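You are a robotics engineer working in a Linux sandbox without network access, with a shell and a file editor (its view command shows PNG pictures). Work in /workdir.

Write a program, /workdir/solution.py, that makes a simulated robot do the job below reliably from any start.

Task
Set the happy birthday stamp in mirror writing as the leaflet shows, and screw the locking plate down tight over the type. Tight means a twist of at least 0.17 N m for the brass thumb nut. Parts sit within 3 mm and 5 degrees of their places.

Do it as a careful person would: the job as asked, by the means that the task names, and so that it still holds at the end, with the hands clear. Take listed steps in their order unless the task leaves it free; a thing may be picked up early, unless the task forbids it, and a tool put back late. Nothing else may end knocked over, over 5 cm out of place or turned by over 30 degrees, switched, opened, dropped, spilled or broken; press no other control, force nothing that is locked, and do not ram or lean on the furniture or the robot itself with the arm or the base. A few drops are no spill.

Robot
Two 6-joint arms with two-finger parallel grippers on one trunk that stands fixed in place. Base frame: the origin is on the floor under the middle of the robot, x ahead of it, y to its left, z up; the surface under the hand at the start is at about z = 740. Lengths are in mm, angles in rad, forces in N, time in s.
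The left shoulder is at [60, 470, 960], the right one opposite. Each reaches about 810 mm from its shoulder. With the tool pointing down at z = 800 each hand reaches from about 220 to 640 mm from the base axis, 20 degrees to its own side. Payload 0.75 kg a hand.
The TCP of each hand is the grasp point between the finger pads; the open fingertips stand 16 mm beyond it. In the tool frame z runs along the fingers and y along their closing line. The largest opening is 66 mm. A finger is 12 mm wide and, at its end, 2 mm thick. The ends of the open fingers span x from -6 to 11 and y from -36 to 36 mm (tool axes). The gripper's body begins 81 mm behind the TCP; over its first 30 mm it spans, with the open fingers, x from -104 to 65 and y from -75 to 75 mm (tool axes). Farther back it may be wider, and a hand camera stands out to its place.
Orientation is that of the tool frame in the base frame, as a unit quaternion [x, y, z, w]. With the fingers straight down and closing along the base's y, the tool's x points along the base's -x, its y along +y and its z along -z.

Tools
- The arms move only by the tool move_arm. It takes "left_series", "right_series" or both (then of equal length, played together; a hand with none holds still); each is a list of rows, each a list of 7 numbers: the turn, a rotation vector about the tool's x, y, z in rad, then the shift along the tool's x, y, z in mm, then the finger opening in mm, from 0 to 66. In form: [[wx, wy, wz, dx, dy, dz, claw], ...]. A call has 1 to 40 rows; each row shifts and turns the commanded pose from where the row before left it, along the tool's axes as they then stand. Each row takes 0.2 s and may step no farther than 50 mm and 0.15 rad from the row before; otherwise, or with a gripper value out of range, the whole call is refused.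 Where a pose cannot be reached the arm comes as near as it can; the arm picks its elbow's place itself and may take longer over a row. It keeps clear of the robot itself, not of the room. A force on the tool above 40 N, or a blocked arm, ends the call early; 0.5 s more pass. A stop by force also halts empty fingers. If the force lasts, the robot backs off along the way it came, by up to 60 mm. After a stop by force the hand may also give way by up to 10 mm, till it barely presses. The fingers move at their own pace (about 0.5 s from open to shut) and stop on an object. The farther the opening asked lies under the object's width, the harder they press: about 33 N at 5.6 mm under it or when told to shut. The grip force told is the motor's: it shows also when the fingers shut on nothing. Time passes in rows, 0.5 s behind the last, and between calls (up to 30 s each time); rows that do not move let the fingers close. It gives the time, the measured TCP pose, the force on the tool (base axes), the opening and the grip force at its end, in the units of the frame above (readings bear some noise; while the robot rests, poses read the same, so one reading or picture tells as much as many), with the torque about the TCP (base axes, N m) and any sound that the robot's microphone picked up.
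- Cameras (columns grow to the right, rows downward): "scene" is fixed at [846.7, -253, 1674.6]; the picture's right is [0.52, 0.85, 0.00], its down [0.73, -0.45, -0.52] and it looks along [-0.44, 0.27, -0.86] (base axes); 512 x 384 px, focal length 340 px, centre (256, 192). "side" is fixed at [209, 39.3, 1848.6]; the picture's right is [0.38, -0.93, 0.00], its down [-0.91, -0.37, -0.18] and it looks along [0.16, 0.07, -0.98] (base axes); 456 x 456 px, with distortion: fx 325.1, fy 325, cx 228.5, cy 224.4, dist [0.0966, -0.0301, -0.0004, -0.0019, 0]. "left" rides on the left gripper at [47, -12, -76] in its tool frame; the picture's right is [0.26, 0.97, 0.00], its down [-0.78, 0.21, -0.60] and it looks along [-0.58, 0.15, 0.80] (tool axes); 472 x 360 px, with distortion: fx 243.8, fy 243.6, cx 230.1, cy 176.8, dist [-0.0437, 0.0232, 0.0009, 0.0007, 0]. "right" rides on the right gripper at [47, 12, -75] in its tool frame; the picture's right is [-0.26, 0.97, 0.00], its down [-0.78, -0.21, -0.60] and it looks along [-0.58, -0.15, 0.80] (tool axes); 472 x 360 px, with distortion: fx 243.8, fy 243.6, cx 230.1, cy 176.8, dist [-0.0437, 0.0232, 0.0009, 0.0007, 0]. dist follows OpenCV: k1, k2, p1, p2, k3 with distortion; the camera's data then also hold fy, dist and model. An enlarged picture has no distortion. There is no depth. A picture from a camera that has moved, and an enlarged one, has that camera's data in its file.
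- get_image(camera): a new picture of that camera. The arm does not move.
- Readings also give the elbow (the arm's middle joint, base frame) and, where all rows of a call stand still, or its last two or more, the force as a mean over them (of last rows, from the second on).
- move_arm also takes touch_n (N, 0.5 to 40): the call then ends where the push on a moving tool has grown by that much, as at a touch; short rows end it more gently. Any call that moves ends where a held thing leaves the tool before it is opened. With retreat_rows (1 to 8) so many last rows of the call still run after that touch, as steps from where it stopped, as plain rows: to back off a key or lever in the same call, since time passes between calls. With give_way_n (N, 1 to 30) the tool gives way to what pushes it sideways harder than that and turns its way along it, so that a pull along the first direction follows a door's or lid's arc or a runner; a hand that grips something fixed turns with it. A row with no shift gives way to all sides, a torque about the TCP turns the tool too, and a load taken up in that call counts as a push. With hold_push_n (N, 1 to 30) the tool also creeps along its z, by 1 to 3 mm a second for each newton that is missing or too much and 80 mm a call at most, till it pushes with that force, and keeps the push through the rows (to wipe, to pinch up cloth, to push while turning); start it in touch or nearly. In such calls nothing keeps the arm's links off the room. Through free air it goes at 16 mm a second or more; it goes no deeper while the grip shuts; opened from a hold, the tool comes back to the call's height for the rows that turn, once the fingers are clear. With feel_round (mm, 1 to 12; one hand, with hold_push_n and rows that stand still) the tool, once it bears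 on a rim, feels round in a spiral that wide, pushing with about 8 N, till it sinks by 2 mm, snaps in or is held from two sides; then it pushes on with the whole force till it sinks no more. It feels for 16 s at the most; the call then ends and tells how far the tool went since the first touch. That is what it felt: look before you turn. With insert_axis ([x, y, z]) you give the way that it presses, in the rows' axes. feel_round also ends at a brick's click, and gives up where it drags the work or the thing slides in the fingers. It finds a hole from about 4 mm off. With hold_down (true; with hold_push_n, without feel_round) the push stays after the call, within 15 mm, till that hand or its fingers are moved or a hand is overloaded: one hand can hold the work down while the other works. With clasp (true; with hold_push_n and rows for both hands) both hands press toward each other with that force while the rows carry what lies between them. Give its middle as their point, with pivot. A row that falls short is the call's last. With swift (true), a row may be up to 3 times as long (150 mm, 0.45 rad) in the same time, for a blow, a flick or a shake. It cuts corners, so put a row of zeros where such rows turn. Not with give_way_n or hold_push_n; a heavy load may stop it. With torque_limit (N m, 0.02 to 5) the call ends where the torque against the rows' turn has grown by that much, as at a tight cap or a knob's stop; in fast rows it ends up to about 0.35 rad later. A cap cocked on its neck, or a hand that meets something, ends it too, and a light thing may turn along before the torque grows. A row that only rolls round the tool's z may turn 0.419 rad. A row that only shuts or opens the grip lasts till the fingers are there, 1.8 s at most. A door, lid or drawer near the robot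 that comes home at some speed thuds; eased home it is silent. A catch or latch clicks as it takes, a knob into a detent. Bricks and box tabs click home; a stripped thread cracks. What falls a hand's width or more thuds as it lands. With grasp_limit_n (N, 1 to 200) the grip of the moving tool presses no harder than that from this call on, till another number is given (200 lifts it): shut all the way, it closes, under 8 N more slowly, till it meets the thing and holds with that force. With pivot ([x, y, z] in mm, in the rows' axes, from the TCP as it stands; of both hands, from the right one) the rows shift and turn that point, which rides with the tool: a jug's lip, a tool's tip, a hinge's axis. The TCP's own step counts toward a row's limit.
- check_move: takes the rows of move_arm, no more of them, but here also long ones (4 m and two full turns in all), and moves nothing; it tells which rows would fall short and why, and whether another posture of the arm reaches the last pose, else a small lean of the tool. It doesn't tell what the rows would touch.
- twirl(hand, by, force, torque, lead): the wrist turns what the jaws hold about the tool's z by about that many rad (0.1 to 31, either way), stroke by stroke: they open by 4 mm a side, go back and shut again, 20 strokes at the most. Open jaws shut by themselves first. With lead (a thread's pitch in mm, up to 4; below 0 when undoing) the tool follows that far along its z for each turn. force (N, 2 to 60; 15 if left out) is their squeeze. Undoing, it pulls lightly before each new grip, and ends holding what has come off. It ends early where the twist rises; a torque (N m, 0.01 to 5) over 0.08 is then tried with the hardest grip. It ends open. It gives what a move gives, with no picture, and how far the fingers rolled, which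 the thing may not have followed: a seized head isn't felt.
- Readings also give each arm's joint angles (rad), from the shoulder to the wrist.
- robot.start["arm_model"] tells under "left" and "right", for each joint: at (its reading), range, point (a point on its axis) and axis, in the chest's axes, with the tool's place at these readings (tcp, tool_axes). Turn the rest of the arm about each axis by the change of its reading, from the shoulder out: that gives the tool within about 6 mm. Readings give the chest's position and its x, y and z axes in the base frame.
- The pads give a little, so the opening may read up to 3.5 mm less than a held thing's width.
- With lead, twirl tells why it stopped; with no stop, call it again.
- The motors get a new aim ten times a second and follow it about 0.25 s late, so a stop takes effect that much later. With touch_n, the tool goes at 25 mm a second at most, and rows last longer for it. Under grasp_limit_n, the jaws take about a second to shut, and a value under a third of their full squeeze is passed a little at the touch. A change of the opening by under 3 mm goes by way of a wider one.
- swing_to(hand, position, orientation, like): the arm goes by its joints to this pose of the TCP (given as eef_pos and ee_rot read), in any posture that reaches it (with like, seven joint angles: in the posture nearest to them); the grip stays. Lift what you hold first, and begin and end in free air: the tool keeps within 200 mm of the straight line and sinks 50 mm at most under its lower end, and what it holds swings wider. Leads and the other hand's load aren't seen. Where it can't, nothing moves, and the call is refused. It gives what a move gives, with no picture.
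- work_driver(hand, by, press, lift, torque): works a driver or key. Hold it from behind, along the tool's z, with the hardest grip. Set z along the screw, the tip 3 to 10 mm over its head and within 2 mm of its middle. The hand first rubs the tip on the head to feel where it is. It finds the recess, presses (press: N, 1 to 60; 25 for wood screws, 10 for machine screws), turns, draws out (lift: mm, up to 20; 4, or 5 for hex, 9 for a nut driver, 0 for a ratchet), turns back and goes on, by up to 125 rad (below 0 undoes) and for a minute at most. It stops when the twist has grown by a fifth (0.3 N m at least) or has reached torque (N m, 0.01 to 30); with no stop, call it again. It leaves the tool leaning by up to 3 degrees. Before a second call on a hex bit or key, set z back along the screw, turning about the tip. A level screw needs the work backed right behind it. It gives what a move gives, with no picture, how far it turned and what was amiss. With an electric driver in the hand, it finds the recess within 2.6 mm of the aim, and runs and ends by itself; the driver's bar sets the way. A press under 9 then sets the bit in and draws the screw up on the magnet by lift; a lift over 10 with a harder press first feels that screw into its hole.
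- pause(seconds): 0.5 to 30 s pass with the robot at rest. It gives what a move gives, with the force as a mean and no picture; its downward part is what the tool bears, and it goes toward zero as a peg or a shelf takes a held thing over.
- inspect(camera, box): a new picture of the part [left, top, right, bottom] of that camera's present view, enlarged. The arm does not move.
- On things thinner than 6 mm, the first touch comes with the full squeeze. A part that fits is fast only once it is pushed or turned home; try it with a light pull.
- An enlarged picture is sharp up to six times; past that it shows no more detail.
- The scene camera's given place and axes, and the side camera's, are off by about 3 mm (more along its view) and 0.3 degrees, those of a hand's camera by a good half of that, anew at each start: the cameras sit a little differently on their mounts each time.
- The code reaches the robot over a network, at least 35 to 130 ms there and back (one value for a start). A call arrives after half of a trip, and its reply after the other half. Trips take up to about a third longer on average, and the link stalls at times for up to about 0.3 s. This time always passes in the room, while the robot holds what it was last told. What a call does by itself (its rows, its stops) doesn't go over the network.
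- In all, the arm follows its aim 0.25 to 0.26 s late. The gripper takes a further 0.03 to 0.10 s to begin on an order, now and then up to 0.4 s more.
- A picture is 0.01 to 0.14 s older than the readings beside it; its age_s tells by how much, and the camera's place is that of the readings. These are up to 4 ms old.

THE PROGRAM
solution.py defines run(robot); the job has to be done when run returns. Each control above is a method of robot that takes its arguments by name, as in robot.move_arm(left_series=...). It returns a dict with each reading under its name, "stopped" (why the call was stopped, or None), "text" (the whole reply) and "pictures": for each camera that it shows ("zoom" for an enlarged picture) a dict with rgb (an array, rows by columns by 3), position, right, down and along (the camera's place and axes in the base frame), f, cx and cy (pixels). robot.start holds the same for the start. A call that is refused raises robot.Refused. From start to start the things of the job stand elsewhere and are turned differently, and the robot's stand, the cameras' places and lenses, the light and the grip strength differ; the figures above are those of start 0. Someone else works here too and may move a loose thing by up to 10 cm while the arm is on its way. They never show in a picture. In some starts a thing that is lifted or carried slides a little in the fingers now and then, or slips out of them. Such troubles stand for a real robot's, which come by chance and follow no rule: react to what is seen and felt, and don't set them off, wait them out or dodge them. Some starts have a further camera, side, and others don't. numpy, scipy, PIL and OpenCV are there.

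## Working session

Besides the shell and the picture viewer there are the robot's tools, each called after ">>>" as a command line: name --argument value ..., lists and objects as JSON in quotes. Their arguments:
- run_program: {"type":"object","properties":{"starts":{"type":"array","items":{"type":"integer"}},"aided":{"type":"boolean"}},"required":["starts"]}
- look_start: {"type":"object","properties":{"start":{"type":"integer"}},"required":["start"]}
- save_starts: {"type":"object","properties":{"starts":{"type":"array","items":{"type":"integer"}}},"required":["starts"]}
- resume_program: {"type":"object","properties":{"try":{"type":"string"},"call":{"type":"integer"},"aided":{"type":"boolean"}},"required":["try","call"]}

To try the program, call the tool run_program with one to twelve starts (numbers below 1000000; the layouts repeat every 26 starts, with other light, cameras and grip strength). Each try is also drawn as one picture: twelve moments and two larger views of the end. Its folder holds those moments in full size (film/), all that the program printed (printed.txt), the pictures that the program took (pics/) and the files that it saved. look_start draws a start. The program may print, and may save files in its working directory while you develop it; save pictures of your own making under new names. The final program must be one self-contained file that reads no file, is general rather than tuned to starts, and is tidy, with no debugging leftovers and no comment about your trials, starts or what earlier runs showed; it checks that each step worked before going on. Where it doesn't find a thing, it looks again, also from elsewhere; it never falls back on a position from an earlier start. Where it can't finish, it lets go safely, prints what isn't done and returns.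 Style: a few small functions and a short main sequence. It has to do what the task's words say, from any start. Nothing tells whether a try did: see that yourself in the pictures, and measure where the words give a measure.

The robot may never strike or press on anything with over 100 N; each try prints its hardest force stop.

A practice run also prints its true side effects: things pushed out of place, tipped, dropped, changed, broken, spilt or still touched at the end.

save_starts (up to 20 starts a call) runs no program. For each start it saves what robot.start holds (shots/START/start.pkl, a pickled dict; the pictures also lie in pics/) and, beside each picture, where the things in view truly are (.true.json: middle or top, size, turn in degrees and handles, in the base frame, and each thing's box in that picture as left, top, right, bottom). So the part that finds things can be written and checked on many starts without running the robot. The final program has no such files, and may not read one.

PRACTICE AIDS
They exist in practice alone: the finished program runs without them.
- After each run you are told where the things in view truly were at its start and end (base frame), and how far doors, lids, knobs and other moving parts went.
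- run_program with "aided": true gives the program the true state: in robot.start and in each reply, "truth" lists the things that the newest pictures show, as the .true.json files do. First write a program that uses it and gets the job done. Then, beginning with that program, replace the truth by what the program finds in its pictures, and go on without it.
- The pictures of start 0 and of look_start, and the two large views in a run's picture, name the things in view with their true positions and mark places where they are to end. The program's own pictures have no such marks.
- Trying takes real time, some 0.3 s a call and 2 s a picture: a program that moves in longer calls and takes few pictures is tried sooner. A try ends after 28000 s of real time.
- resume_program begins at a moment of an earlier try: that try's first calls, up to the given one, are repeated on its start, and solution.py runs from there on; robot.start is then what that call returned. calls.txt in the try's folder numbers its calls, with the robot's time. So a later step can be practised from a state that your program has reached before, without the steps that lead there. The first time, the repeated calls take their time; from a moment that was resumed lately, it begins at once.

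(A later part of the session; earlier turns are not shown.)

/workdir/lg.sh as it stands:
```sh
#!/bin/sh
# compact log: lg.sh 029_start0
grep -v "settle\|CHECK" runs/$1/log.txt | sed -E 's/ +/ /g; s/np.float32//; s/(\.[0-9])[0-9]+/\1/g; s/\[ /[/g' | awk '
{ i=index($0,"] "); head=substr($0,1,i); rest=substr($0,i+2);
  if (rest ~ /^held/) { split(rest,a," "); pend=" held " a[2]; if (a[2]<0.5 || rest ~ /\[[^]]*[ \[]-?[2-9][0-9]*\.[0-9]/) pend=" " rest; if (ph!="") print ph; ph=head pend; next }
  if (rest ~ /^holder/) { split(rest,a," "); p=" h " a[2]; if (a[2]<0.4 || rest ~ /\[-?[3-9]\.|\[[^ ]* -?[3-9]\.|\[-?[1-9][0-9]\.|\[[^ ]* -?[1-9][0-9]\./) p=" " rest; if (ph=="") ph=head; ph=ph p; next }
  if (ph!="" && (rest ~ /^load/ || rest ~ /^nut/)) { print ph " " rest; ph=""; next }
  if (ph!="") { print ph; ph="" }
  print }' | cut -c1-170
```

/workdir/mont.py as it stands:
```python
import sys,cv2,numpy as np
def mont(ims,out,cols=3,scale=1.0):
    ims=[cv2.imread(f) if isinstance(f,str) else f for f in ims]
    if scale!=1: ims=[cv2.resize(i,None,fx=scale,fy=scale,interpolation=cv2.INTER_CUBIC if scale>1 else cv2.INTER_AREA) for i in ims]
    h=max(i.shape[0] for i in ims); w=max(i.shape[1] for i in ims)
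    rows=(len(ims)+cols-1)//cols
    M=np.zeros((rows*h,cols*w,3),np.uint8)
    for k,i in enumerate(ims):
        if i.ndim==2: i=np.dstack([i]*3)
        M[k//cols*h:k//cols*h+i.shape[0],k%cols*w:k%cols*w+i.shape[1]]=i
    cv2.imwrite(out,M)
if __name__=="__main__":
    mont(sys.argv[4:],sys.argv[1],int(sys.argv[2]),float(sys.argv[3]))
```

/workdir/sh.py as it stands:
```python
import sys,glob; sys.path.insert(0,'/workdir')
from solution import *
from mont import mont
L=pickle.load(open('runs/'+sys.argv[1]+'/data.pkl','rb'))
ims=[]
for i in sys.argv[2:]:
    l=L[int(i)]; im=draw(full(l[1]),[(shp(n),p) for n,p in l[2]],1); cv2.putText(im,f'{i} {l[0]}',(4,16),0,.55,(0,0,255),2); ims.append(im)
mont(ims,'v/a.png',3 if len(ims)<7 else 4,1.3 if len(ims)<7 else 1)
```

```bash
cd /workdir; ./lg.sh 039_start39 | head -110
```

```text
[0 t8 c8] seek holder 0.6 [460.5 -13.1 753.2 0.3 -0.0 -89.8]
[0 t8 c8] seek plate 0.8 [591.6 -12.7 758.9 -0.4 -0.4 90.1]
[0 t8 c8] seek board 0.8 [490.4 -12.7 750.7 0. -0.5 0.1]
[0 t8 c8] seek leaflet 0.8 [708.0 -32.1 750.4 2.2 -59.1 4.2]
[12 t107 c34] cal [468.1 -12.1 749. 0. 0. -89.8] [0.4 0.4 0.4 0.4 0.3 0.1] 12
[28 t190 c68] resync 40 [-0.1 -6.6 27.4 -1.4 -15.9 3.2 ]
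[36 t232 c85] doubt [738. -226. 770.]
[36 t246 c90] witness 0.1 N89 0.1 N88 0.1 N92 [747. -223. 759.]
[38 t246 c90] survey 21 plate[599, -12, 759]0 P[328, -346, 758]0 nut[448, -416, 745]1 B[551, -206, 761]1 Y[546, -294, 764]0 I[349, -167, 766]0 leaf[392, -92, 765]0 T[367,
[38 t246 c90] plan P [328. -346. 758.] right 10.4 False tilt 0.3 51
[39 t253 c92] hover 0.6 [1.7 1.8 0.4 -1.1 0.5 -2.5]
[39 t260 c97] held 0.2 [0.1 0.3 -0.0 -0.0 0.0 -0.5 ] 13.3
[40 t260 c97] rest 0 0.0
[40 t264 c98] stopped stopped in row 15 (right hand): the held thing left the tool; the commanded pose is now the measured one
[40 t266 c101] GONE 0.0
[40 t266 c101] plan P [650. 206. 760.] left 12.4 False tilt 20.1 45
[41 t274 c104] hover 0.6 [-0.6 1.3 4.0 -3.8 -0.0 -5.8]
[41 t274 c104] plan P [647. 207. 764.] left 10.1 True tilt 32.4 246
[42 t278 c106] hover 0.6 [-2.3 1.6 0.4 3.5 -0.7 -1.0]
[42 t278 c106] plan P [645. 206. 764.] left 15.0 True tilt 33.1 246
[43 t280 c108] hover 0.6 [-0.8 0.0 -0.0 0.3 2.3 0.6]
[43 t287 c113] held 0.6
[44 t292 c115] held 0.6 h 0.7 load [0.4 -3.3 39.2 -0.1 0.0 -0.6]
[45 t294 c117] held 0.6 h 0.6 load [-0.1 0.7 7.6 -0.0 0.0 -0.3]
[46 t299 c119] held 0.5 h 0.6 load [0.3 0.3 0.3 -0.5 0.4 -0.1]
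[47 t303 c122] h 0.6
[48 t303 c122] SET P 0.7 [-0.6 -0.1 0.4 0.5 0.2 -0.4] 0.8 P
[48 t303 c122] plan A [304. 67. 762.] right 4.3 True tilt 19.8 379
[49 t313 c125] hover 0.6 [2.5 -3.3 -8.1 0.2 0.9 0.2]
[49 t318 c129] held 0.5
[50 t323 c131] held 0.5 h 0.6 load [0.5 -0.0 43.1 0.2 0.2 0.3]
[51 t326 c133] held 0.4 [0.0 -0.1 0.2 -0.0 -0.0 0.0] 13.8 h 0.5 load [0.5 1.8 10.6 0.2 0.0 0.0]
[52 t330 c135] held 0.4 [0.2 -0.1 0.1 0.0 -0.1 0.0] 13.8 h 0.5 load [-0.6 0.0 -0.3 -0.3 -0.2 0.6]
[53 t333 c138] h 0.5
[54 t333 c138] SET A 0.6 [0.5 0.0 0.9 0.3 0.3 1.3] 0.8 A
[54 t333 c138] plan H [313. -126. 755.] right 1.7 True tilt 9.9 264
[55 t336 c140] hover 0.6 [0.2 0.2 0.8 -0.3 -0.8 -1.0]
[55 t342 c145] held 0.5
[56 t345 c146] stopped stopped in row 9 (right hand): the held thing left the tool; the commanded pose is now the measured one
[56 t347 c149] GONE 0.0
[56 t356 c152] h 0.7
[57 t356 c152] SET P 0.7 [-0.3 -0.4 1.7 0.4 -0.0 -0.0] 0.9 P
[57 t365 c155] h 0.6
[58 t365 c155] SET A 0.6 [1.7 -0.5 3.9 0.8 -1.1 0.2] 0.8 A
[58 t368 c157] h 0.6
[59 t368 c157] SET A 0.6 [0.9 -0.5 3.1 0.9 0.3 0.6] 0.8 A
[59 t371 c159] h 0.6
[60 t371 c159] look round visit
[61 t374 c161] look round comb
[61 t386 c166] witness [425. 108. 759.]
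[61 t386 c166] witness [454. 108. 759.]
[61 t386 c166] witness [484. 108. 759.]
[61 t386 c166] witness [513. 108. 759.]
[61 t386 c166] witness [425. 78. 759.]
[61 t386 c166] witness 0.2 T92 [454. 78. 759.]
[61 t386 c166] witness [484. 78. 759.]
[61 t386 c166] witness [513. 78. 759.]
[61 t386 c166] witness 0.0 T1 0.0 T23 [425. 49. 759.]
[61 t386 c166] witness 0.2 T178 0.4 T92 0.2 T158 0.3 T134 0.3 T95 0.2 T2 [454. 49. 759.]
[61 t386 c166] witness 0.1 T101 0.2 T78 0.2 T161 0.2 T158 0.2 T79 0.2 T76 [484. 49. 759.]
[61 t386 c166] witness [513. 49. 759.]
[61 t386 c166] witness [425. 19. 759.]
[61 t386 c166] witness 0.5 T159 0.4 T89 0.3 T94 0.3 T133 0.5 T156 0.2 N117 [454. 19. 759.]
[61 t386 c166] witness 0.1 T101 0.3 T91 0.1 T100 0.2 T2 0.2 T2 [484. 19. 759.]
[61 t386 c166] witness 0.1 T16 [513. 19. 759.]
[61 t386 c166] witness [425. -10. 759.]
[61 t386 c166] witness 0.2 N69 0.3 T154 0.2 N117 0.2 N53 0.1 N91 0.3 T89 [454. -10. 759.]
[61 t386 c166] witness 0.1 T19 [513. -11. 759.]
[63 t420 c171] witness [424. -16. 759.]
[63 t420 c171] witness 0.4 T154 0.2 T160 0.2 T90 0.2 N69 0.2 T21 0.3 N120 [453. -16. 759.]
[63 t420 c171] witness [513. -16. 759.]
[63 t420 c171] witness [424. -45. 759.]
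[63 t420 c171] witness 0.1 T156 0.4 T90 0.2 T175 0.2 N92 [453. -45. 759.]
[63 t420 c171] witness 0.1 T98 0.1 T159 0.2 T73 0.2 T159 0.1 T2 0.1 N90 [483. -45. 759.]
[63 t420 c171] witness [513. -45. 759.]
[63 t420 c171] witness [424. -75. 759.]
[63 t420 c171] witness 0.2 T177 0.4 T90 0.2 T98 0.2 T3 0.2 N94 0.2 T101 [453. -75. 759.]
[63 t420 c171] witness 0.2 T175 0.2 T89 0.1 T135 0.2 T25 0.3 T4 0.2 T77 [483. -75. 759.]
[63 t420 c171] witness [513. -75. 759.]
[63 t420 c171] witness [424. -105. 759.]
[63 t420 c171] witness 0.2 T178 [453. -105. 759.]
[63 t420 c171] witness [483. -105. 759.]
[63 t420 c171] witness [513. -105. 759.]
[63 t420 c171] witness [424. -134. 759.]
[63 t420 c171] witness 0.2 T90 0.1 N92 [453. -134. 759.]
[63 t420 c171] witness [483. -134. 759.]
[63 t420 c171] witness [512. -134. 759.]
[65 t420 c171] look round visit
[66 t448 c173] look round visit
[67 t458 c176] look round visit
[68 t467 c179] look round visit
[69 t474 c181] look round visit
[70 t489 c184] look round visit
[71 t494 c186] look round comb
[71 t511 c190] resync 40 [3. 8.5 -22.8 -0.9 16.5 -0.2]
[71 t513 c193] witness [647. -131. 759.]
[71 t513 c193] witness [618. -131. 759.]
[71 t513 c193] witness [589. -131. 759.]
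[71 t513 c193] witness [559. -131. 759.]
[71 t513 c193] witness [647. -102. 759.]
[71 t513 c193] witness [618. -102. 759.]
[71 t513 c193] witness [588. -102. 759.]
[71 t513 c193] witness [559. -102. 759.]
[71 t513 c193] witness [647. -73. 759.]
[71 t513 c193] witness [618. -73. 759.]
[71 t513 c193] witness 0.1 T158 [588. -73. 759.]
[71 t513 c193] witness [559. -73. 759.]
[71 t513 c193] witness [647. -44. 759.]
[71 t513 c193] witness [617. -44. 759.]
[71 t513 c193] witness [588. -44. 759.]
```

```bash
cd /workdir; grep survey runs/039_start39/log.txt; ./lg.sh 039_start39 | grep -v "witness" | sed -n 52,170p
```

```text
[38 t246 c90] survey 21 plate[599, -12, 759]0 P[328, -346, 758]0 nut[448, -416, 745]1 B[551, -206, 761]1 Y[546, -294, 764]0 I[349, -167, 766]0 leaf[392, -92, 765]0 T[367, -53, 763]0 H[313, -126, 755]0 flower[563, 376, 755]0 D[593, 319, 767]1 P[650, 206, 760]2 leaf[580, 270, 766]0 A[643, 143, 762]0 flower[462, 186, 762]0 R[508, 212, 767]1 H[341, 155, 767]0 nut[347, 219, 756]0 A[304, 67, 762]0 Y[318, 24, 760]0 T[702, 164, 771]2
[68 t467 c179] look round visit
[69 t474 c181] look round visit
[70 t489 c184] look round visit
[71 t494 c186] look round comb
[71 t511 c190] resync 40 [3. 8.5 -22.8 -0.9 16.5 -0.2]
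[75 t544 c198] look round visit
[76 t571 c201] look round visit
[77 t575 c203] look round visit
[78 t584 c206] look round visit
[79 t596 c209] look round visit
[80 t602 c211] plan A [643. 143. 763.] left 16.4 False tilt 40.1 366
[81 t617 c214] hover 0.7 [3.2 1.2 1.5 -0.9 1.4 -0.0]
[81 t625 c220] held 0.6
[82 t625 c220] rest 0 1.9
[82 t628 c222] held 0.5
[82 t628 c222] rest 0 1.9
[82 t630 c223] put [-1.3 0.2 -0.3 0.0 0.2 -0.0]
[83 t635 c227] hover 0.5 [-1.0 0.3 -0.6 -0.5 -1.1 0.2]
[83 t635 c227] plan A [379. 8. 764.] right 2.9 True tilt 8.8 388
[84 t645 c230] hover 0.6 [-1.9 -2.5 -1. 0.8 0.0 -1.9]
[84 t651 c235] held 0.4 [-1.1 -0.3 0.4 -0.0 0.9 -0.3 ] 13.5
[85 t656 c237] held 0.5 h 0.5 load [2.7 0.5 46.7 0.0 0. -0.4]
[86 t658 c239] held 0.5 [2.0 -0.2 1.2 -0.3 -4.1 -0.5] 13.6 h 0.5 load [-2.6 3.2 33.7 0.9 -2.3 -0.6]
[87 t660 c241] held 0.5 h 0.5 load [-7.3 3.2 35.0 1.4 1.4 0.1]
[88 t662 c243] held 0.5 h 0.5 load [-8.7 3.4 34.9 1.6 1.5 -0.2]
[89 t663 c245] held 0.5 h 0.5 load [-10.6 3.3 35.1 1.4 1.9 0.0]
[90 t665 c247] held 0.5 h 0.5 load [-11.3 3.2 35.6 1.7 2.5 -0.2]
[91 t667 c249] held 0.5 h 0.5 load [-10.9 3.1 35.5 1.6 2.3 0.2 ]
[92 t669 c251] held 0.5 h 0.5 load [-12.5 3.1 35.3 1.5 2.5 0.1]
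[93 t671 c253] held 0.5 h 0.5 load [-13.0 3.1 35.6 1.8 2.6 0.2 ]
[94 t673 c255] held 0.5 h 0.5 load [-13.3 3.1 35.7 1.9 2.7 0.3]
[95 t675 c257] held 0.5 h 0.5 load [-13.3 3.1 35.5 1.8 2.6 0.3]
[96 t677 c259] held 0.5 h 0.5 load [-13.2 3.1 35.4 1.8 2.6 0.3]
[97 t678 c261] held 0.5 h 0.5 load [-13.3 3.1 35.2 1.9 2.6 0.3]
[98 t680 c262] rest 0 0.3
[98 t683 c264] held 0.5
[98 t683 c264] rest 0 0.3
[98 t685 c265] put [-1.5 -0.9 -0.6 0.2 -0.1 0.2]
[99 t689 c269] hover 0.6 [-1.1 -1.2 -1.0 0.5 -0.1 1.5]
[99 t689 c269] plan A [377. 9. 764.] right 2.8 True tilt 9.8 387
[100 t691 c271] hover 0.5 [0.2 0.3 0.8 0.0 0.6 0.2]
[100 t697 c276] held 0.5
[101 t700 c278] held 0.4 [-0.0 0.3 -0.2 0.1 -0.0 -0.3] 13.7 h 0.5 load [3.5 1.6 44.9 0.3 0.0 -0.7 ]
[102 t702 c280] held 0.4 [0.1 -0.1 0.1 -0. -0.0 0.0] 13.7 holder 0.5 [-3.7 0.9 -0.1 0.1 0.1 0.0] load [8.4 3.7 15.2 0.5 -0.1 -0.5]
[103 t704 c282] held 0.4 [0.0 -0.1 0.2 -0.0 0.1 0.0] 13.7 holder 0.5 [-5.5 1.2 0.3 0.1 0.2 0.2] load [9.7 4.1 13.9 0.4 0.1 -0.5]
[104 t705 c284] held 0.4 [0.1 -0.1 0.2 -0.1 0.1 0.0] 13.7 holder 0.5 [-4.4 1.0 -0.5 0.1 -0.0 0.2] load [10.1 4.3 13.3 0.1 0.2 -0.9]
[105 t707 c286] held 0.4 [0.1 -0.1 0.2 -0.1 0.0 0.0] 13.7 holder 0.5 [-5.4 0.5 -0.3 0.1 -0.0 0.4] load [10.9 4.1 12.2 -0.0 0.0 -1.0]
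[106 t708 c288] held 0.4 [0.1 -0.0 0.2 0. 0.0 0.0] 13.7 holder 0.5 [-7.0 1.3 0.8 0.1 0.2 0.4] load [9.6 3.4 15.2 0.8 0.3 -0.8]
[107 t710 c290] held 0.5 h 0.5 load [13.3 -1.8 7.7 0.0 -0.3 -0.2]
[108 t714 c293] held 0.5 h 0.5 load [9.3 -2.3 18.8 0.2 -0.0 -0.0]
[109 t715 c295] held 0.4 [0.0 -0.0 0.0 0.0 0.0 0.0] 13.7 h 0.5 load [10.4 -3.8 13.5 0.2 -0.2 0.0]
[110 t717 c297] held 0.5 h 0.5 load [10.6 -3.9 13.7 0.2 -0.2 0.2]
[111 t718 c299] held 0.5 h 0.5 load [10.8 -4.4 14.0 0.0 -0.4 0.3 ]
[112 t720 c301] held 0.5 h 0.5 load [11.2 -4.9 15.0 0. -0.4 0.3]
[113 t722 c303] held 0.5 h 0.5 load [9.8 -5.0 15.1 0.1 -0.4 0.4]
[114 t724 c304] rest 0 0.1
[114 t726 c306] held 0.4 [-0.1 0.1 -0.1 0.1 -0.0 0.0] 13.7
[114 t726 c306] rest 0 0.1
[114 t728 c307] put [-0.2 -2.4 -0.9 -0.0 -0.3 0.3]
[115 t732 c311] hover 0.6 [-1.5 -3.4 -0.6 0.1 1. 1.7 ]
[115 t732 c311] plan A [374. 9. 764.] right 4.9 True tilt 21.0 379
[116 t734 c313] hover 0.6 [0.6 0.9 -0.0 0.2 -0.9 -1.1 ]
[116 t739 c317] held 0.5
[117 t742 c319] held 0.5 h 0.5 load [2.2 0.4 44.6 -0.1 -0.5 0.0]
[118 t744 c321] held 0.4 [0.1 -0.1 0.1 -0. 0.0 0.0] 13.9 holder 0.5 [-6.4 0.7 -0.1 0.4 0.0 0.1] load [9.1 3.5 13.3 0.5 0.1 -0.4]
[119 t746 c323] held 0.4 [0.1 -0.1 0.2 -0.1 0.1 0.0] 13.9 holder 0.5 [-5.7 1.0 0.5 0.4 0.1 0.1] load [10.2 3.6 12.3 0.1 0.4 -0.4]
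[120 t747 c325] held 0.5 holder 0.5 [-4.7 -0.4 -0.8 0.4 -0.0 0.3] load [10.0 4.0 12.3 0.0 0.2 -0.8]
[121 t749 c327] held 0.5 holder 0.5 [-6.3 -0.3 -0.0 0.3 0.0 0.3 ] load [10.8 3.9 11.7 0.2 0.1 -0.7]
[122 t751 c329] held 0.5 holder 0.5 [-5.4 1.3 0.3 0.4 0.0 0.3] load [8.4 4.0 15.8 0.7 0.4 -0.8]
[123 t752 c331] held 0.5 holder 0.5 [-3.1 -0.0 0.3 0.3 0.0 0.0] load [11.3 2.0 11.3 0.6 0.4 -0.6]
[124 t754 c333] held 0.5 h 0.5 load [9.6 0.0 13.5 0.6 0.2 -0.4]
[125 t756 c335] held 0.5 h 0.5 load [11.9 -0.8 10.2 0.3 0.1 -0.5]
[126 t757 c337] held 0.5 h 0.5 load [12.3 -0.8 9.1 0.4 0.1 -0.5]
[127 t759 c339] held 0.5 h 0.5 load [12.3 -0.7 9. 0.3 0.2 -0.4]
[128 t761 c341] held 0.5 h 0.5 load [12.4 -0.6 8.9 0.4 0.2 -0.4]
[129 t762 c343] held 0.5 h 0.5 load [12.5 -0.7 8.9 0.4 0.2 -0.3]
[130 t764 c344] rest 0 0.4
[130 t766 c346] held 0.4 [-0.1 0.1 -0.2 0.3 -0.0 0.0] 13.9
[130 t766 c346] rest 0 0.4
[130 t768 c347] put [-0.9 -0.9 -0.5 0.1 -0.0 0.0]
[131 t773 c351] hover 0.5 [0.2 -0.7 -0.5 0.3 -0.8 -0.5 ]
[131 t773 c351] plan A [377. 8. 764.] left 6.0 True tilt 10.8 266
[132 t782 c354] hover 0.7 [1.1 0.0 1.0 0.1 0.2 0.1]
[132 t788 c359] held 0.6
[133 t790 c361] held 0.5 h 0.5 load [1.6 0.5 46.0 -0.0 -0.1 0.0]
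[134 t793 c363] held 0.6 h 0.6 load [7.1 1.0 33.3 0.3 8.4 0.5]
[135 t795 c365] held 0.6 h 0.5 load [15.8 1.3 34.2 1.3 -2.1 -0.4]
[136 t797 c367] held 0.6 h 0.5 load [15.5 1.3 34.4 1.8 -2.6 -0.3]
[137 t799 c369] held 0.6 h 0.5 load [15.8 1.4 33.9 1.4 -2.5 -0.0]
[138 t801 c371] held 0.6 h 0.5 load [14.7 1.3 34.1 1.4 -2.4 -0.2]
[139 t802 c373] held 0.6 h 0.5 load [14.7 1.5 34.9 1.7 -2.5 -0.4]
[140 t804 c375] held 0.6 h 0.5 load [15.7 1.5 34.1 1.4 -2.5 -0.0]
[141 t806 c377] held 0.6 h 0.5 load [16.5 1.4 34.0 1.6 -2.6 -0.4]
[142 t808 c379] held 0.6 h 0.6 load [17.4 1.5 34.0 1.8 -2.7 -0.6]
[143 t810 c381] held 0.6 h 0.6 load [17.3 1.4 33.9 1.6 -2.8 0.0]
[144 t812 c383] held 0.6 h 0.5 load [17.6 1.4 33.7 1.8 -2.8 -0.3]
[145 t814 c385] held 0.6 h 0.5 load [17.4 1.2 33.6 1.7 -2.9 -0.1]
[146 t816 c386] rest 0 0.5
[146 t818 c388] held 0.6
[146 t818 c388] rest 0 0.5
[146 t820 c389] put [-0.6 -1.5 -0.3 0.1 0.0 -0.1]
[147 t825 c393] hover 0.6 [-0.1 -0.2 0.5 0.6 -1.1 -0.3]
[147 t825 c393] plan A [378. 8. 765.] left 6.0 True tilt 11.2 266
[148 t828 c395] hover 0.6 [0.1 -0.7 -0.8 -0.1 0.5 0.3]
[148 t834 c400] held 0.6
[149 t836 c402] held 0.5 h 0.6 load [0.9 2.4 44.4 -0.0 0.0 0.1]
[150 t838 c404] held 0.6 h 0.6 load [1.0 2.4 18.5 0.4 -0.2 -0.3 ]
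[151 t840 c406] held 0.6 h 0.6 load [2.4 2.7 18.7 0.6 -0.6 0.4]
[152 t842 c408] held 0.5 h 0.6 load [3.2 2.7 18.8 0.7 -1.0 0.1]
[153 t843 c410] held 0.5 h 0.5 load [4.0 2.8 19.3 1.0 -0.7 -0.0]
[154 t845 c412] held 0.6 h 0.5 load [4.6 2.7 19.2 1.0 -0.5 -0.1]
[155 t846 c414] held 0.5 h 0.5 load [5.2 2.7 18.7 0.8 -0.4 -0.3]
[156 t848 c416] held 0.5 h 0.5 load [4.8 2.7 18.9 1.1 -0.9 -0.1]
[157 t850 c418] held 0.5 h 0.6 load [4.4 3. 19.2 0.7 -0.7 -0.1]
[158 t851 c420] held 0.5 h 0.5 load [4.4 3.1 18.8 0.8 -0.9 -0.0]
[159 t853 c422] held 0.5 h 0.5 load [3.9 3.2 19.0 0.6 -0.9 0.0]
[160 t854 c424] held 0.5 h 0.6 load [2.9 3.2 19.1 0.6 -0.8 0.1]
[161 t856 c426] held 0.6 h 0.6 load [2.6 3.1 18.9 0.7 -0.8 -0.1]
[162 t858 c427] rest 0 0.1
```

View /workdir/runs/039_start39/film.png

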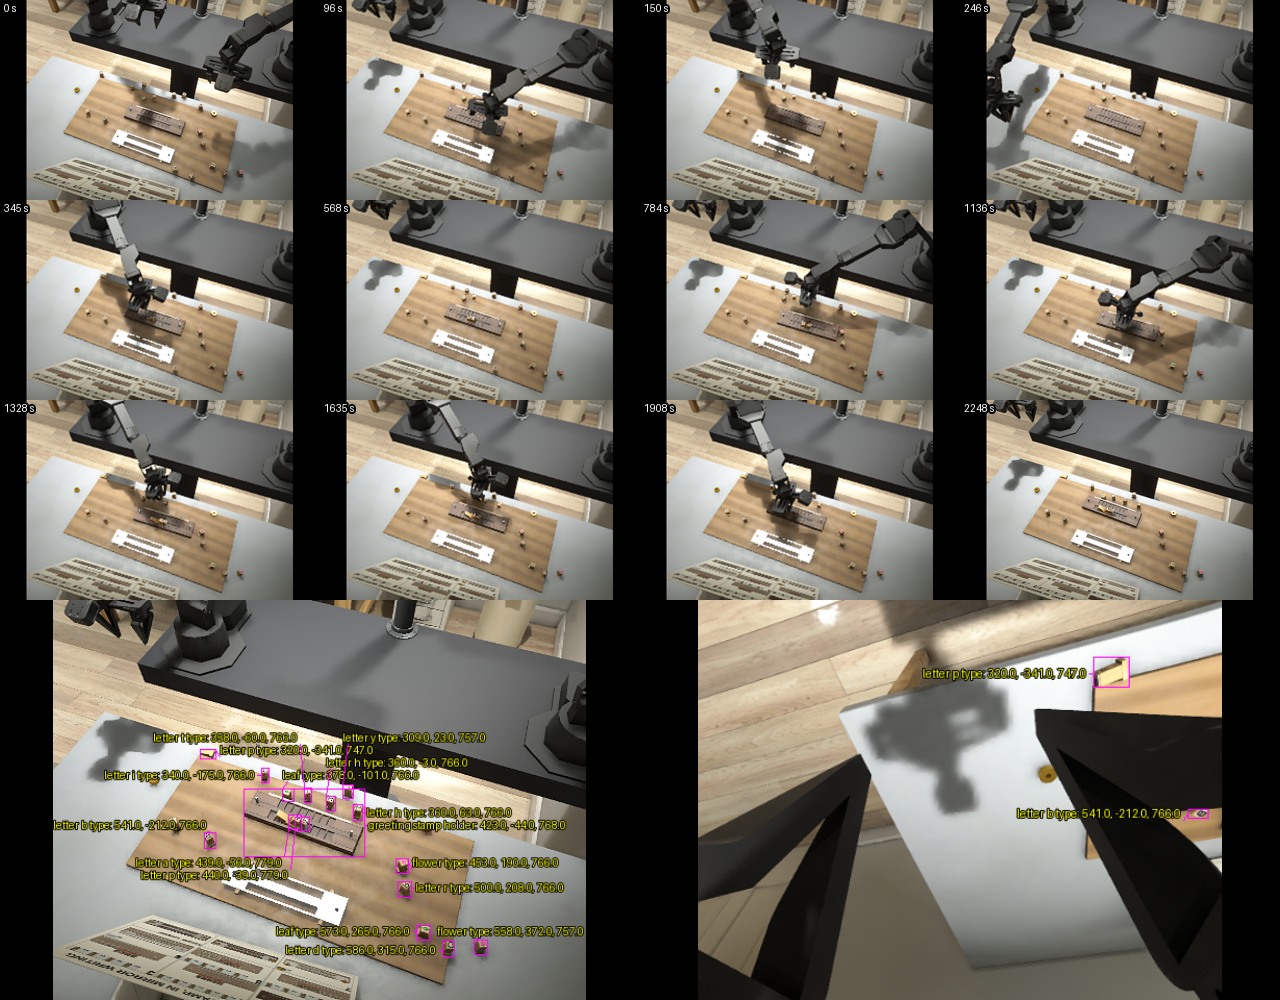

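```bash
cd /workdir; grep survey runs/039_start41/log.txt; ./lg.sh 039_start41 | grep -v "witness" | grep -n "plan\|SET\|GONE\|look r\|stopped\|missed" | cut -c1-130 | head -90
```

```text
[40 t268 c92] survey 21 plate[591, -17, 759]0 None[376, -404, 753]2 T[381, -387, 750]1 I[431, -350, 768]0 H[571, -327, 767]0 Y[632, -198, 764]0 B[615, -275, 764]1 A[358, -248, 762]2 P[362, -75, 766]1 T[304, -84, 759]0 R[405, 393, 757]0 leaf[381, 317, 765]0 leaf[534, 399, 755]0 P[619, 351, 754]0 D[559, 199, 763]0 A[392, 202, 764]0 flower[348, 195, 761]0 flower[365, 103, 763]0 H[300, 70, 757]0 nut[392, 26, 753]0 nut[495, -363, 749]53
9:[40 t268 c92] plan P [619. 351. 754.] left 0.4 True tilt 0.2 396
16:[46 t303 c110] SET P 0.6 [0.0 -0.1 0.1 -0.9 -0.7 1.3] 0.8 P
17:[46 t303 c110] plan A [392. 202. 764.] left 1.4 True tilt 0.0 397
24:[52 t332 c125] SET A 0.7 [0.3 -0.1 0.1 -0.7 -0.1 0.8] 0.8 A
25:[52 t332 c125] plan H [300. 70. 757.] left 1.4 True tilt 0.2 274
32:[58 t358 c140] SET H 0.7 [-0.2 -0.5 0.3 -0.3 0.2 -0.0] 0.8 H
33:[58 t358 c140] plan flower [348. 195. 761.] left 1.4 True tilt 0.4 397
40:[64 t380 c155] SET flower 0.7 [0.1 -0.4 1.7 -0.8 0.7 -0.5] 0.8 flower
41:[64 t380 c155] plan leaf [381. 317. 765.] left 1.4 True tilt 0.2 397
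48:[70 t404 c171] SET leaf 0.7 [-0.1 -0.2 0.3 -0.2 0.2 -0.8] 0.7 leaf
49:[70 t404 c171] plan P [362. -75. 766.] left 8.2 True tilt 10.7 265
56:[76 t432 c187] SET P 0.7 [0.2 0.2 0.0 0.3 -0.4 0.6] 0.8 P
57:[76 t432 c187] plan Y [632. -198. 764.] right 11.0 False tilt 20.3 291
65:[79 t467 c202] plan Y [358. -18. 764.] left 1.6 True tilt 0.4 274
72:[85 t509 c220] SET Y 0.6 [-0.0 0.0 -0.2 0.3 0.2 0.8] 0.8 Y
73:[85 t509 c220] plan flower [365. 103. 763.] left 1.8 True tilt 0.3 397
80:[91 t539 c235] SET flower 0.6 [0.0 0.2 -0.3 0.1 0.2 -0.1] 0.8 flower
81:[91 t539 c235] plan leaf [534. 399. 755.] left 2.9 True tilt 0.0 397
88:[97 t567 c250] SET leaf 0.6 [-0.4 -0.1 -0.5 0.1 -0.3 0.2] 0.8 leaf
89:[97 t567 c250] plan T [304. -84. 759.] left 6.8 True tilt 19.8 378
98:[105 t600 c270] SET T 0.7 [0.8 0.0 -0.1 -0.1 -1.0 0.8] 0.8 T
99:[105 t600 c270] plan R [405. 393. 757.] left 1.4 True tilt 0.4 397
106:[111 t626 c286] SET R 0.6 [0.1 -0.0 -0.4 -0.3 -0.6 -0.5] 0.8 R
107:[111 t626 c286] plan I [431. -350. 768.] right 9.5 False tilt 0.1 273
115:[114 t653 c300] plan I [360. -18. 767.] left 1.6 True tilt 0.6 275
122:[120 t694 c317] SET I 0.7 [-0.5 -0.3 1.1 0.4 -0.0 0.1] 0.9 I
123:[120 t694 c317] plan B [615. -275. 764.] right 9.9 False tilt 9.7 405
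131:[123 t723 c331] plan B [360. -16. 765.] left 1.8 True tilt 1.1 397
138:[129 t760 c348] SET B 0.6 [0.0 -0.4 1.3 -0.5 0.7 -0.3] 0.8 B
139:[129 t760 c348] plan H [571. -327. 767.] right 10.1 False tilt 0.4 273
147:[132 t786 c362] plan H [359. -15. 763.] left 2.1 True tilt 0.7 274
155:[138 t830 c382] SET H 0.7 [-0.5 0.2 1.6 1.4 0.1 0.1] 0.8 H
156:[138 t830 c382] plan D [559. 199. 763.] left 2.8 True tilt 0.3 274
163:[144 t854 c398] SET D 0.7 [-0.2 0.1 0.5 0.8 0.1 -0.0] 0.8 D
164:[144 t854 c398] plan A [358. -248. 762.] right 15.8 True tilt 38.5 244
173:[152 t898 c419] SET A 0.7 [0.1 0.0 0.1 -0.3 -0.8 -0.2] 0.7 A
174:[152 t898 c419] plan None [376. -404. 753.] right 9.4 False tilt 1.7 274
176:[154 t903 c421] plan T [378. -397. 760.] right 8.0 False tilt 1.6 273
178:[156 t921 c423] plan None [379. -395. 750.] right 17.2 False tilt 38.7 35
186:[159 t959 c437] plan None [359. -16. 765.] right 8.0 False tilt 1.3 51
188:[160 t964 c439] plan Y [358. -17. 766.] left 6.6 True tilt 10.0 389
195:[166 t996 c455] SET Y 0.7 [0.1 -0.2 0.0 -0.1 -0.2 1. ] 0.8 Y
197:[167 t1000 c457] SET P 0.6 [-0.2 -0.0 0.9 -0.0 -0.3 0.2] 0.9 P
198:[167 t1000 c457] SET P 0.7 [0.5 -0.2 0.5 -0.1 -0.2 0.4] 0.9 P
199:[167 t1000 c457] SET Y 0.7 [0.7 -0.2 0.9 -0.3 -0.9 0.1] 0.9 Y
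200:[167 t1000 c457] SET flower 0.7 [0.1 -0.1 0.3 0.0 0.1 -0.0] 0.9 flower
201:[167 t1000 c457] SET leaf 0.7 [-0.5 0.1 -0.0 -0.1 0.0 0.0] 0.8 leaf
202:[167 t1000 c457] SET H 0.7 [0.0 0.2 0.2 -0.4 0.1 -0.1] 0.9 H
203:[167 t1000 c457] SET D 0.7 [0. 0.0 -0.7 -0.0 0.3 0.1] 0.9 D
204:[167 t1000 c457] SET A 0.6 [-0.4 0.3 1.7 -0.3 0.5 0.4] 0.9 A
205:[167 t1000 c457] SET Y 0.6 [0.2 0.1 1.0 -0.2 -0.1 0.2] 0.9 Y
207:[168 t1006 c459] SET A 0.6 [0.5 -0.1 0.2 0.0 -0.9 0.7] 0.9 A
208:[168 t1006 c459] SET H 0.6 [-0.5 -0.7 2.5 -0.2 0.4 0.0] 0.9 H
209:[168 t1006 c459] SET flower 0.6 [-0.2 -0.0 -0.1 0.5 -0.1 0.1] 0.9 flower
210:[168 t1006 c459] SET leaf 0.7 [-0.1 -0.1 -0.1 0.5 0.2 -0.2 ] 0.9 leaf
211:[168 t1006 c459] SET T 0.7 [-0.6 -0.0 -0.2 -0.4 0.9 0.2] 0.9 T
212:[168 t1006 c459] SET R 0.7 [0.0 -0.2 -0.2 -0.6 -0.4 -0.1] 0.9 R
213:[168 t1006 c459] SET I 0.7 [-0.2 -0.4 0.1 -0.1 -0.2 0.0] 0.9 I
214:[168 t1006 c459] SET B 0.7 [0.0 -0.3 0.8 -0.0 -0.9 0.2] 0.9 B
219:[169 t1040 c472] plan nut [392. 26. 753.] left 132.0 False tilt 0.4 120
220:[169 t1040 c472] plan leaf [402. 44. 777.] left 9.4 False tilt 0.0 274
228:[172 t1070 c485] plan nut [392. 26. 753.] left 132.0 False tilt 0.4 120
230:[173 t1075 c487] look round visit
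231:[174 t1078 c489] plan plate [591. -17. 759.] right 23.8 False tilt 23.2 358
235:[176 t1102 c500] plan plate [573. -31. 759.] right 6.1 True tilt 35.5 269
250:[186 t1142 c530] SET plate 0.7 [-0.6 -0.6 0.5 0.8 -0.1 0.0] 0 None
251:[186 t1142 c530] plan nut [364. 32. 754.] left 1.0 True tilt 0.9 100
273:[200 t1295 c579] stopped stopped in row 20 (left hand): the torque grew by the amount asked; the commanded pose is now the mea
275:[200 t1299 c583] plan nut [495. -363. 749.] right 8.0 True tilt 53.0 260
294:[213 t1417 c626] stopped stopped in row 26 (right hand): the torque grew by the amount asked; the commanded pose is now the me
297:[214 t1425 c632] stopped stopped in row 4 (right hand): the torque grew by the amount asked; the commanded pose is now the mea
313:[221 t1497 c672] stopped stopped in row 5 (right hand): the torque grew by the amount asked; the commanded pose is now the mea
316:[222 t1506 c679] stopped stopped in row 6 (left hand): the torque grew by the amount asked; the commanded pose is now the meas
319:[223 t1514 c686] stopped stopped in row 5 (right hand): the torque grew by the amount asked; the commanded pose is now the mea
322:[224 t1522 c693] stopped stopped in row 6 (left hand): the torque grew by the amount asked; the commanded pose is now the meas
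325:[225 t1531 c700] stopped stopped in row 7 (right hand): the torque grew by the amount asked; the commanded pose is now the mea
```

```bash
cd /workdir; ./lg.sh 039_start41 | sed -n '214,234p;276,296p'; python sh.py 039_start41 167 168 169 171 172 173
```

```text
[168 t1006 c459] SET R 0.7 [0.0 -0.2 -0.2 -0.6 -0.4 -0.1] 0.9 R
[168 t1006 c459] SET I 0.7 [-0.2 -0.4 0.1 -0.1 -0.2 0.0] 0.9 I
[168 t1006 c459] SET B 0.7 [0.0 -0.3 0.8 -0.0 -0.9 0.2] 0.9 B
[168 t1018 c462] h 0.5
[168 t1024 c465] stud right 4.6 -0.2 92
[168 t1031 c469] holder 0.5 [-15.4 3.1 -1.4 -0.0 0.4 1.1 ]
[169 t1040 c472] locate holder 0.7 [439.2 102.4 749.4 0.1 0. 71.9]
[169 t1040 c472] plan nut [392. 26. 753.] left 132.0 False tilt 0.4 120
[169 t1040 c472] plan leaf [402. 44. 777.] left 9.4 False tilt 0.0 274
[170 t1054 c474] hover 0.7 [-0.8 0.1 -0.1 0.2 -0.0 0.5]
[170 t1059 c478] held 0.6
[171 t1059 c478] rest 0 0.0
[171 t1063 c480] held 0.6
[171 t1063 c480] rest 0 0.0
[171 t1065 c481] put [-0.4 -0.0 -1.0 -0.0 0.2 0.0]
[172 t1070 c485] hover 0.6 [0.1 0.1 -1.6 0.2 -2.0 0.5]
[172 t1070 c485] plan nut [392. 26. 753.] left 132.0 False tilt 0.4 120
[172 t1075 c487] h 0.6
[173 t1075 c487] look round visit
[174 t1078 c489] plan plate [591. -17. 759.] right 23.8 False tilt 23.2 358
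[175 t1090 c492] hover 0.8 [0.8 1.4 -0.0 -0.6 -0.2 0.3]
[200 t1296 c581] stroke -0.1 23.3 0.0
[200 t1299 c583] plan nut [495. -363. 749.] right 8.0 True tilt 53.0 260
[201 t1308 c586] hover 0.6 [1.1 -0.7 2.9 -2.9 0.8 0.8]
[201 t1314 c591] held 0.6
[202 t1319 c593] held 0.7 [0.2 -0.2 -0.1 -2.7 -0.8 -0.0] 23.5 h 0.6 load [-0.5 -1.0 24.3 -2.7 -0.5 -0.1 ]
[203 t1322 c595] held 0.6 h 0.6 load [-0.9 -0.6 4.3 -0.2 0.2 0.3 ]
[204 t1326 c597] held 0.6 h 0.5 load [1.2 -0.5 -5.9 0. -0.1 -0.1]
[205 t1334 c600] h 0.5 nut 0.6 [-110.5 -0.5 29.5 -0.3 -0.0 0.0] [0.9 0.1 20.1]
[206 t1342 c602] stroke 2.7 23.6 0.0
[206 t1347 c604] h 0.6 nut 0.6 [-110.4 -0.5 28.3 -0.4 -0.2 0.2] [1.7 0.1 22.0]
[207 t1349 c606] h 0.5 nut 0.6 [-110.5 -0.4 28.3 -0.3 -0.1 -0.1 ] [-0.1 1.4 18.1]
[208 t1357 c608] stroke 2.7 23.7 0.0
[208 t1361 c610] h 0.6 nut 0.6 [-110.3 -0.5 28.4 -0.4 -0.2 0.2] [1.6 0.9 21.6]
[209 t1370 c612] stroke 2.7 23.5 0.0
[209 t1373 c614] h 0.6 nut 0.6 [-110.3 -0.5 27.5 -0.4 -0.2 0.2] [-0.3 2.0 19.2]
[210 t1381 c616] stroke 2.7 23.3 0.0
[210 t1385 c618] h 0.6 nut 0.6 [-110.5 -0.4 25.6 -0.3 -0.0 -0.0] [1.4 0.6 18.3]
[211 t1400 c620] stroke 2.7 24.0 0.0
[211 t1404 c622] h 0.5 nut 0.6 [-110.5 -0.3 25.1 -0.2 -0.2 0.4] [0.2 -0.0 22.7]
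[212 t1406 c624] h 0.5 nut 0.5 [-110.5 -0.4 25.2 -0.2 -0.2 0.0] [1.2 -0.4 20.2]
[213 t1417 c626] stopped stopped in row 26 (right hand): the torque grew by the amount asked; the commanded pose is now the measured one
```

View /workdir/v/a.png

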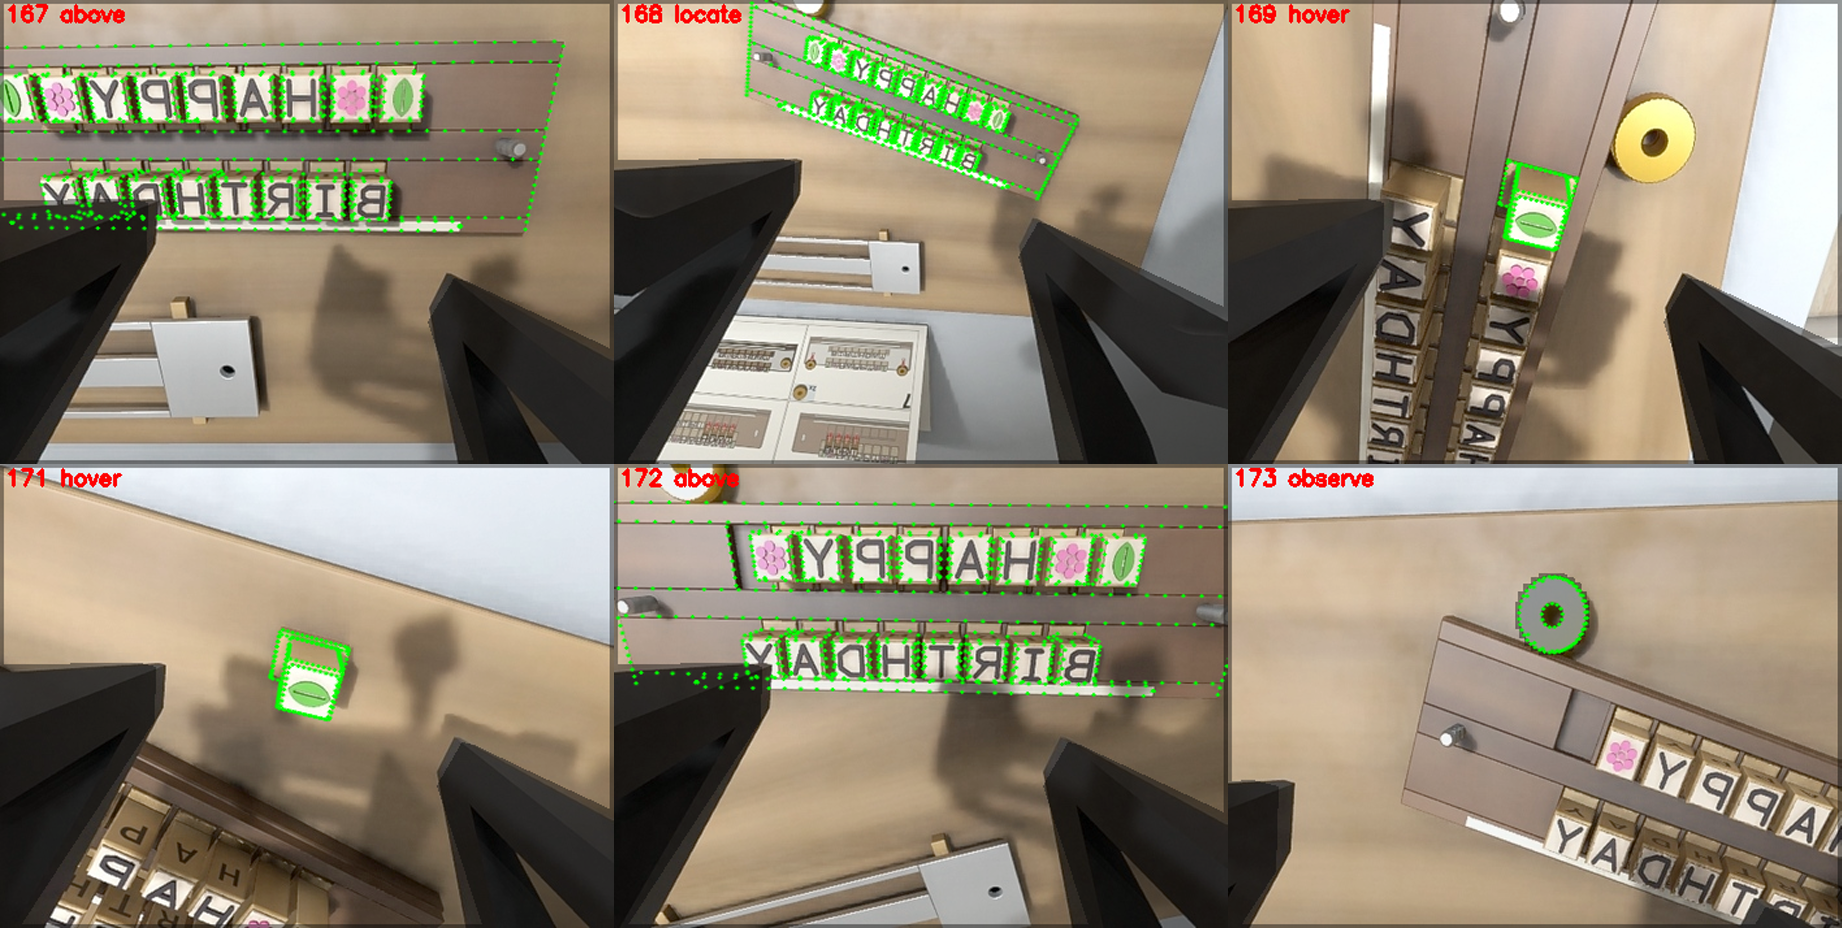

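```bash
cd /workdir; grep survey runs/039_start27/log.txt; ./lg.sh 039_start27 | grep -v "witness" | sed -n 5,100p | cut -c1-150
```

```text
[38 t229 c89] survey 20 plate[646, 37, 759]0 nut[466, -283, 753]1 B[620, -347, 757]0 A[575, -247, 768]1 I[646, -235, 767]0 T[407, -231, 762]1 H[434, -112, 767]0 Y[443, -21, 766]0 leaf[588, -25, 766]0 R[462, 438, 757]1 nut[573, 360, 753]0 None[726, 301, 749]91 flower[643, 301, 764]0 flower[591, 277, 761]0 leaf[626, 237, 764]1 A[525, 201, 764]0 P[362, 136, 758]0 P[428, 118, 763]1 Y[426, 78, 762]1 H[586, 175, 765]0
[6 t74 c22] resync 40 [0.9 -11.2 22.7 -3.1 -11.3 -2.2]
[12 t107 c36] cal [514.4 37.1 749. 0. 0. -90.0] [0.5 0.5 0.4 0.2 0.3 0.2] 12
[36 t224 c85] doubt [790. 198. 758.]
[38 t229 c89] survey 20 plate[646, 37, 759]0 nut[466, -283, 753]1 B[620, -347, 757]0 A[575, -247, 768]1 I[646, -235, 767]0 T[407, -231, 762]1 H[434, -
[38 t229 c89] plan P [362. 136. 758.] left 5.0 True tilt 19.9 255
[39 t237 c91] hover 0.7 [1.4 -1.1 -1.8 -0.0 -0.9 -0.1]
[39 t243 c96] held 0.7
[40 t247 c98] held 0.7 h 0.8 load [2.2 0.4 45.3 0.3 0.1 -0.4 ]
[41 t250 c100] held 0.6 h 0.7 load [0.7 -0.7 7.7 0.5 -0.0 -0.5]
[42 t254 c102] held 0.6 h 0.7 load [0.3 0.4 0.3 0.4 0.0 0.3]
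[43 t258 c105] h 0.7
[44 t258 c105] SET P 0.7 [-0.0 0.5 0.3 0.2 0.1 0.5] 0.8 P
[44 t258 c105] plan A [525. 201. 764.] left 40.5 False tilt 20.0 255
[45 t266 c107] hover 0.6 [0.0 0.3 -0.6 -0.6 0.1 1.7]
[45 t271 c112] held 0.6
[46 t271 c112] rest 0 1.1
[46 t277 c114] held 0.6
[46 t277 c114] rest 0 1.1
[46 t279 c115] put [1.9 -1.1 0.4 -0.0 -0.4 -0.2]
[47 t284 c119] hover 0.6 [1.7 -0.8 1.5 0.0 -0.3 0.1 ]
[47 t284 c119] plan A [414. -63. 766.] right 31.2 True tilt 39.6 310
[48 t295 c122] hover 0.6 [0.6 1.9 -0.4 -0.6 0.3 -0.8]
[48 t301 c127] held 0.6 [-7.2 0.2 -3. -0.0 8.9 0.1] 13.8
[49 t303 c128] resync 40 [-1.7 -27.7 42. 12.3 -32.3 -17.1]
[49 t306 c131] held 0.6 holder 0.7 [-2.2 3.0 2.4 -0.1 0.3 0.0] load [3.9 0.3 47.5 0.2 0.9 -0.3]
[50 t308 c133] held 0.5 h 0.7 load [0.5 2.8 18.5 1.0 1.1 0.0]
[51 t310 c135] held 0.5 h 0.7 load [0.6 1.0 14.6 0.3 0.7 -0.3]
[52 t311 c137] held 0.5 h 0.7 load [0.4 1.8 13.4 0.5 0.8 -0.4]
[53 t313 c138] resync 15 [-2.2 -26.5 53. 8.0 -33.1 -11.6]
[53 t314 c140] held 0.5 h 0.7 load [1.4 -0.5 10.6 0.0 0.3 -0.0]
[54 t318 c142] held 0.5 h 0.7 load [-2.7 0.1 3.1 0.6 1.2 -0.0]
[55 t321 c145] held 0.5 h 0.7 load [2.2 -1.8 4.3 -0.3 0.2 -0.2]
[56 t326 c147] held 0.5 h 0.7 load [0.6 0.8 3.4 0.9 0.7 0.3]
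[57 t330 c149] held 0.6 h 0.7 load [-1.4 0. 2.8 0.2 1.5 -0.3]
[58 t334 c152] h 0.6
[59 t334 c152] SET A 0.4 [2.8 0.5 3.1 -1.1 0.8 0.6] 0.3 P
[59 t343 c155] h 0.7
[60 t343 c155] SET A 0.1 [-4.4 -0.0 -1.6 -0.3 -0.4 0.6 ] 0.3 Y
[60 t346 c156] resync 40 [2.1 17.6 -23.7 1.2 12.9 0.4]
[60 t348 c159] h 0.7
[61 t348 c159] SET P 0.2 [-0.2 0.7 -0.6 0.1 0.5 0.5] 0.2 flower
[61 t351 c161] h 0.7
[62 t351 c161] SET P 0.4 [-3.2 0.4 0.0 -0.2 -1.4 1.4] 0.5 B
[62 t354 c163] h 0.7
[63 t354 c163] look round visit
[63 t356 c164] resync 40 [-1.9 16.5 -22.5 2.8 10.5 -5.4 ]
[64 t358 c167] look round comb
[66 t396 c173] resync 40 [-1.3 13.1 -25.6 -3. 13.5 2.5]
[68 t400 c178] look round visit
[69 t429 c180] look round visit
[70 t440 c183] look round visit
[71 t449 c186] look round visit
[72 t453 c188] look round visit
[73 t464 c191] look round visit
[74 t470 c193] look round comb
[78 t519 c203] look round visit
[79 t546 c206] look round visit
[80 t549 c208] look round visit
[81 t552 c210] look round visit
[82 t561 c213] look round visit
[83 t570 c216] look round visit
[84 t582 c219] look round visit
[85 t586 c221] look round visit
[86 t595 c223] look round visit
[87 t604 c226] look round visit
[88 t614 c229] look round visit
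[89 t622 c232] look round visit
[90 t624 c234] look round visit
[91 t628 c236] look round visit
[92 t639 c239] look round visit
[93 t649 c242] look round visit
[94 t657 c245] look round visit
[95 t662 c247] look round visit
[96 t668 c249] look round visit
[97 t673 c251] look round visit
[98 t678 c253] look round visit
[99 t683 c255] look round visit
[100 t686 c257] look round visit
[101 t690 c259] doubt [803. 192. 760.]
[103 t698 c263] look round visit
[104 t702 c265] look round visit
[105 t712 c268] look round visit
[106 t721 c271] look round visit
[107 t729 c274] look round visit
[108 t738 c277] doubt [966. 156. 744.]
[108 t743 c278] resync 40 [-1.2 3.2 -3.5 22.1 -1.0 -24.1]
[108 t745 c281] look round visit
[109 t753 c284] look round visit
[110 t762 c287] look round visit
[111 t769 c289] look round visit
[112 t775 c291] look round visit
[113 t787 c294] look round visit
[114 t795 c297] look round visit
[115 t806 c300] look round visit
[116 t810 c302] look round visit
[117 t814 c304] look round visit
```

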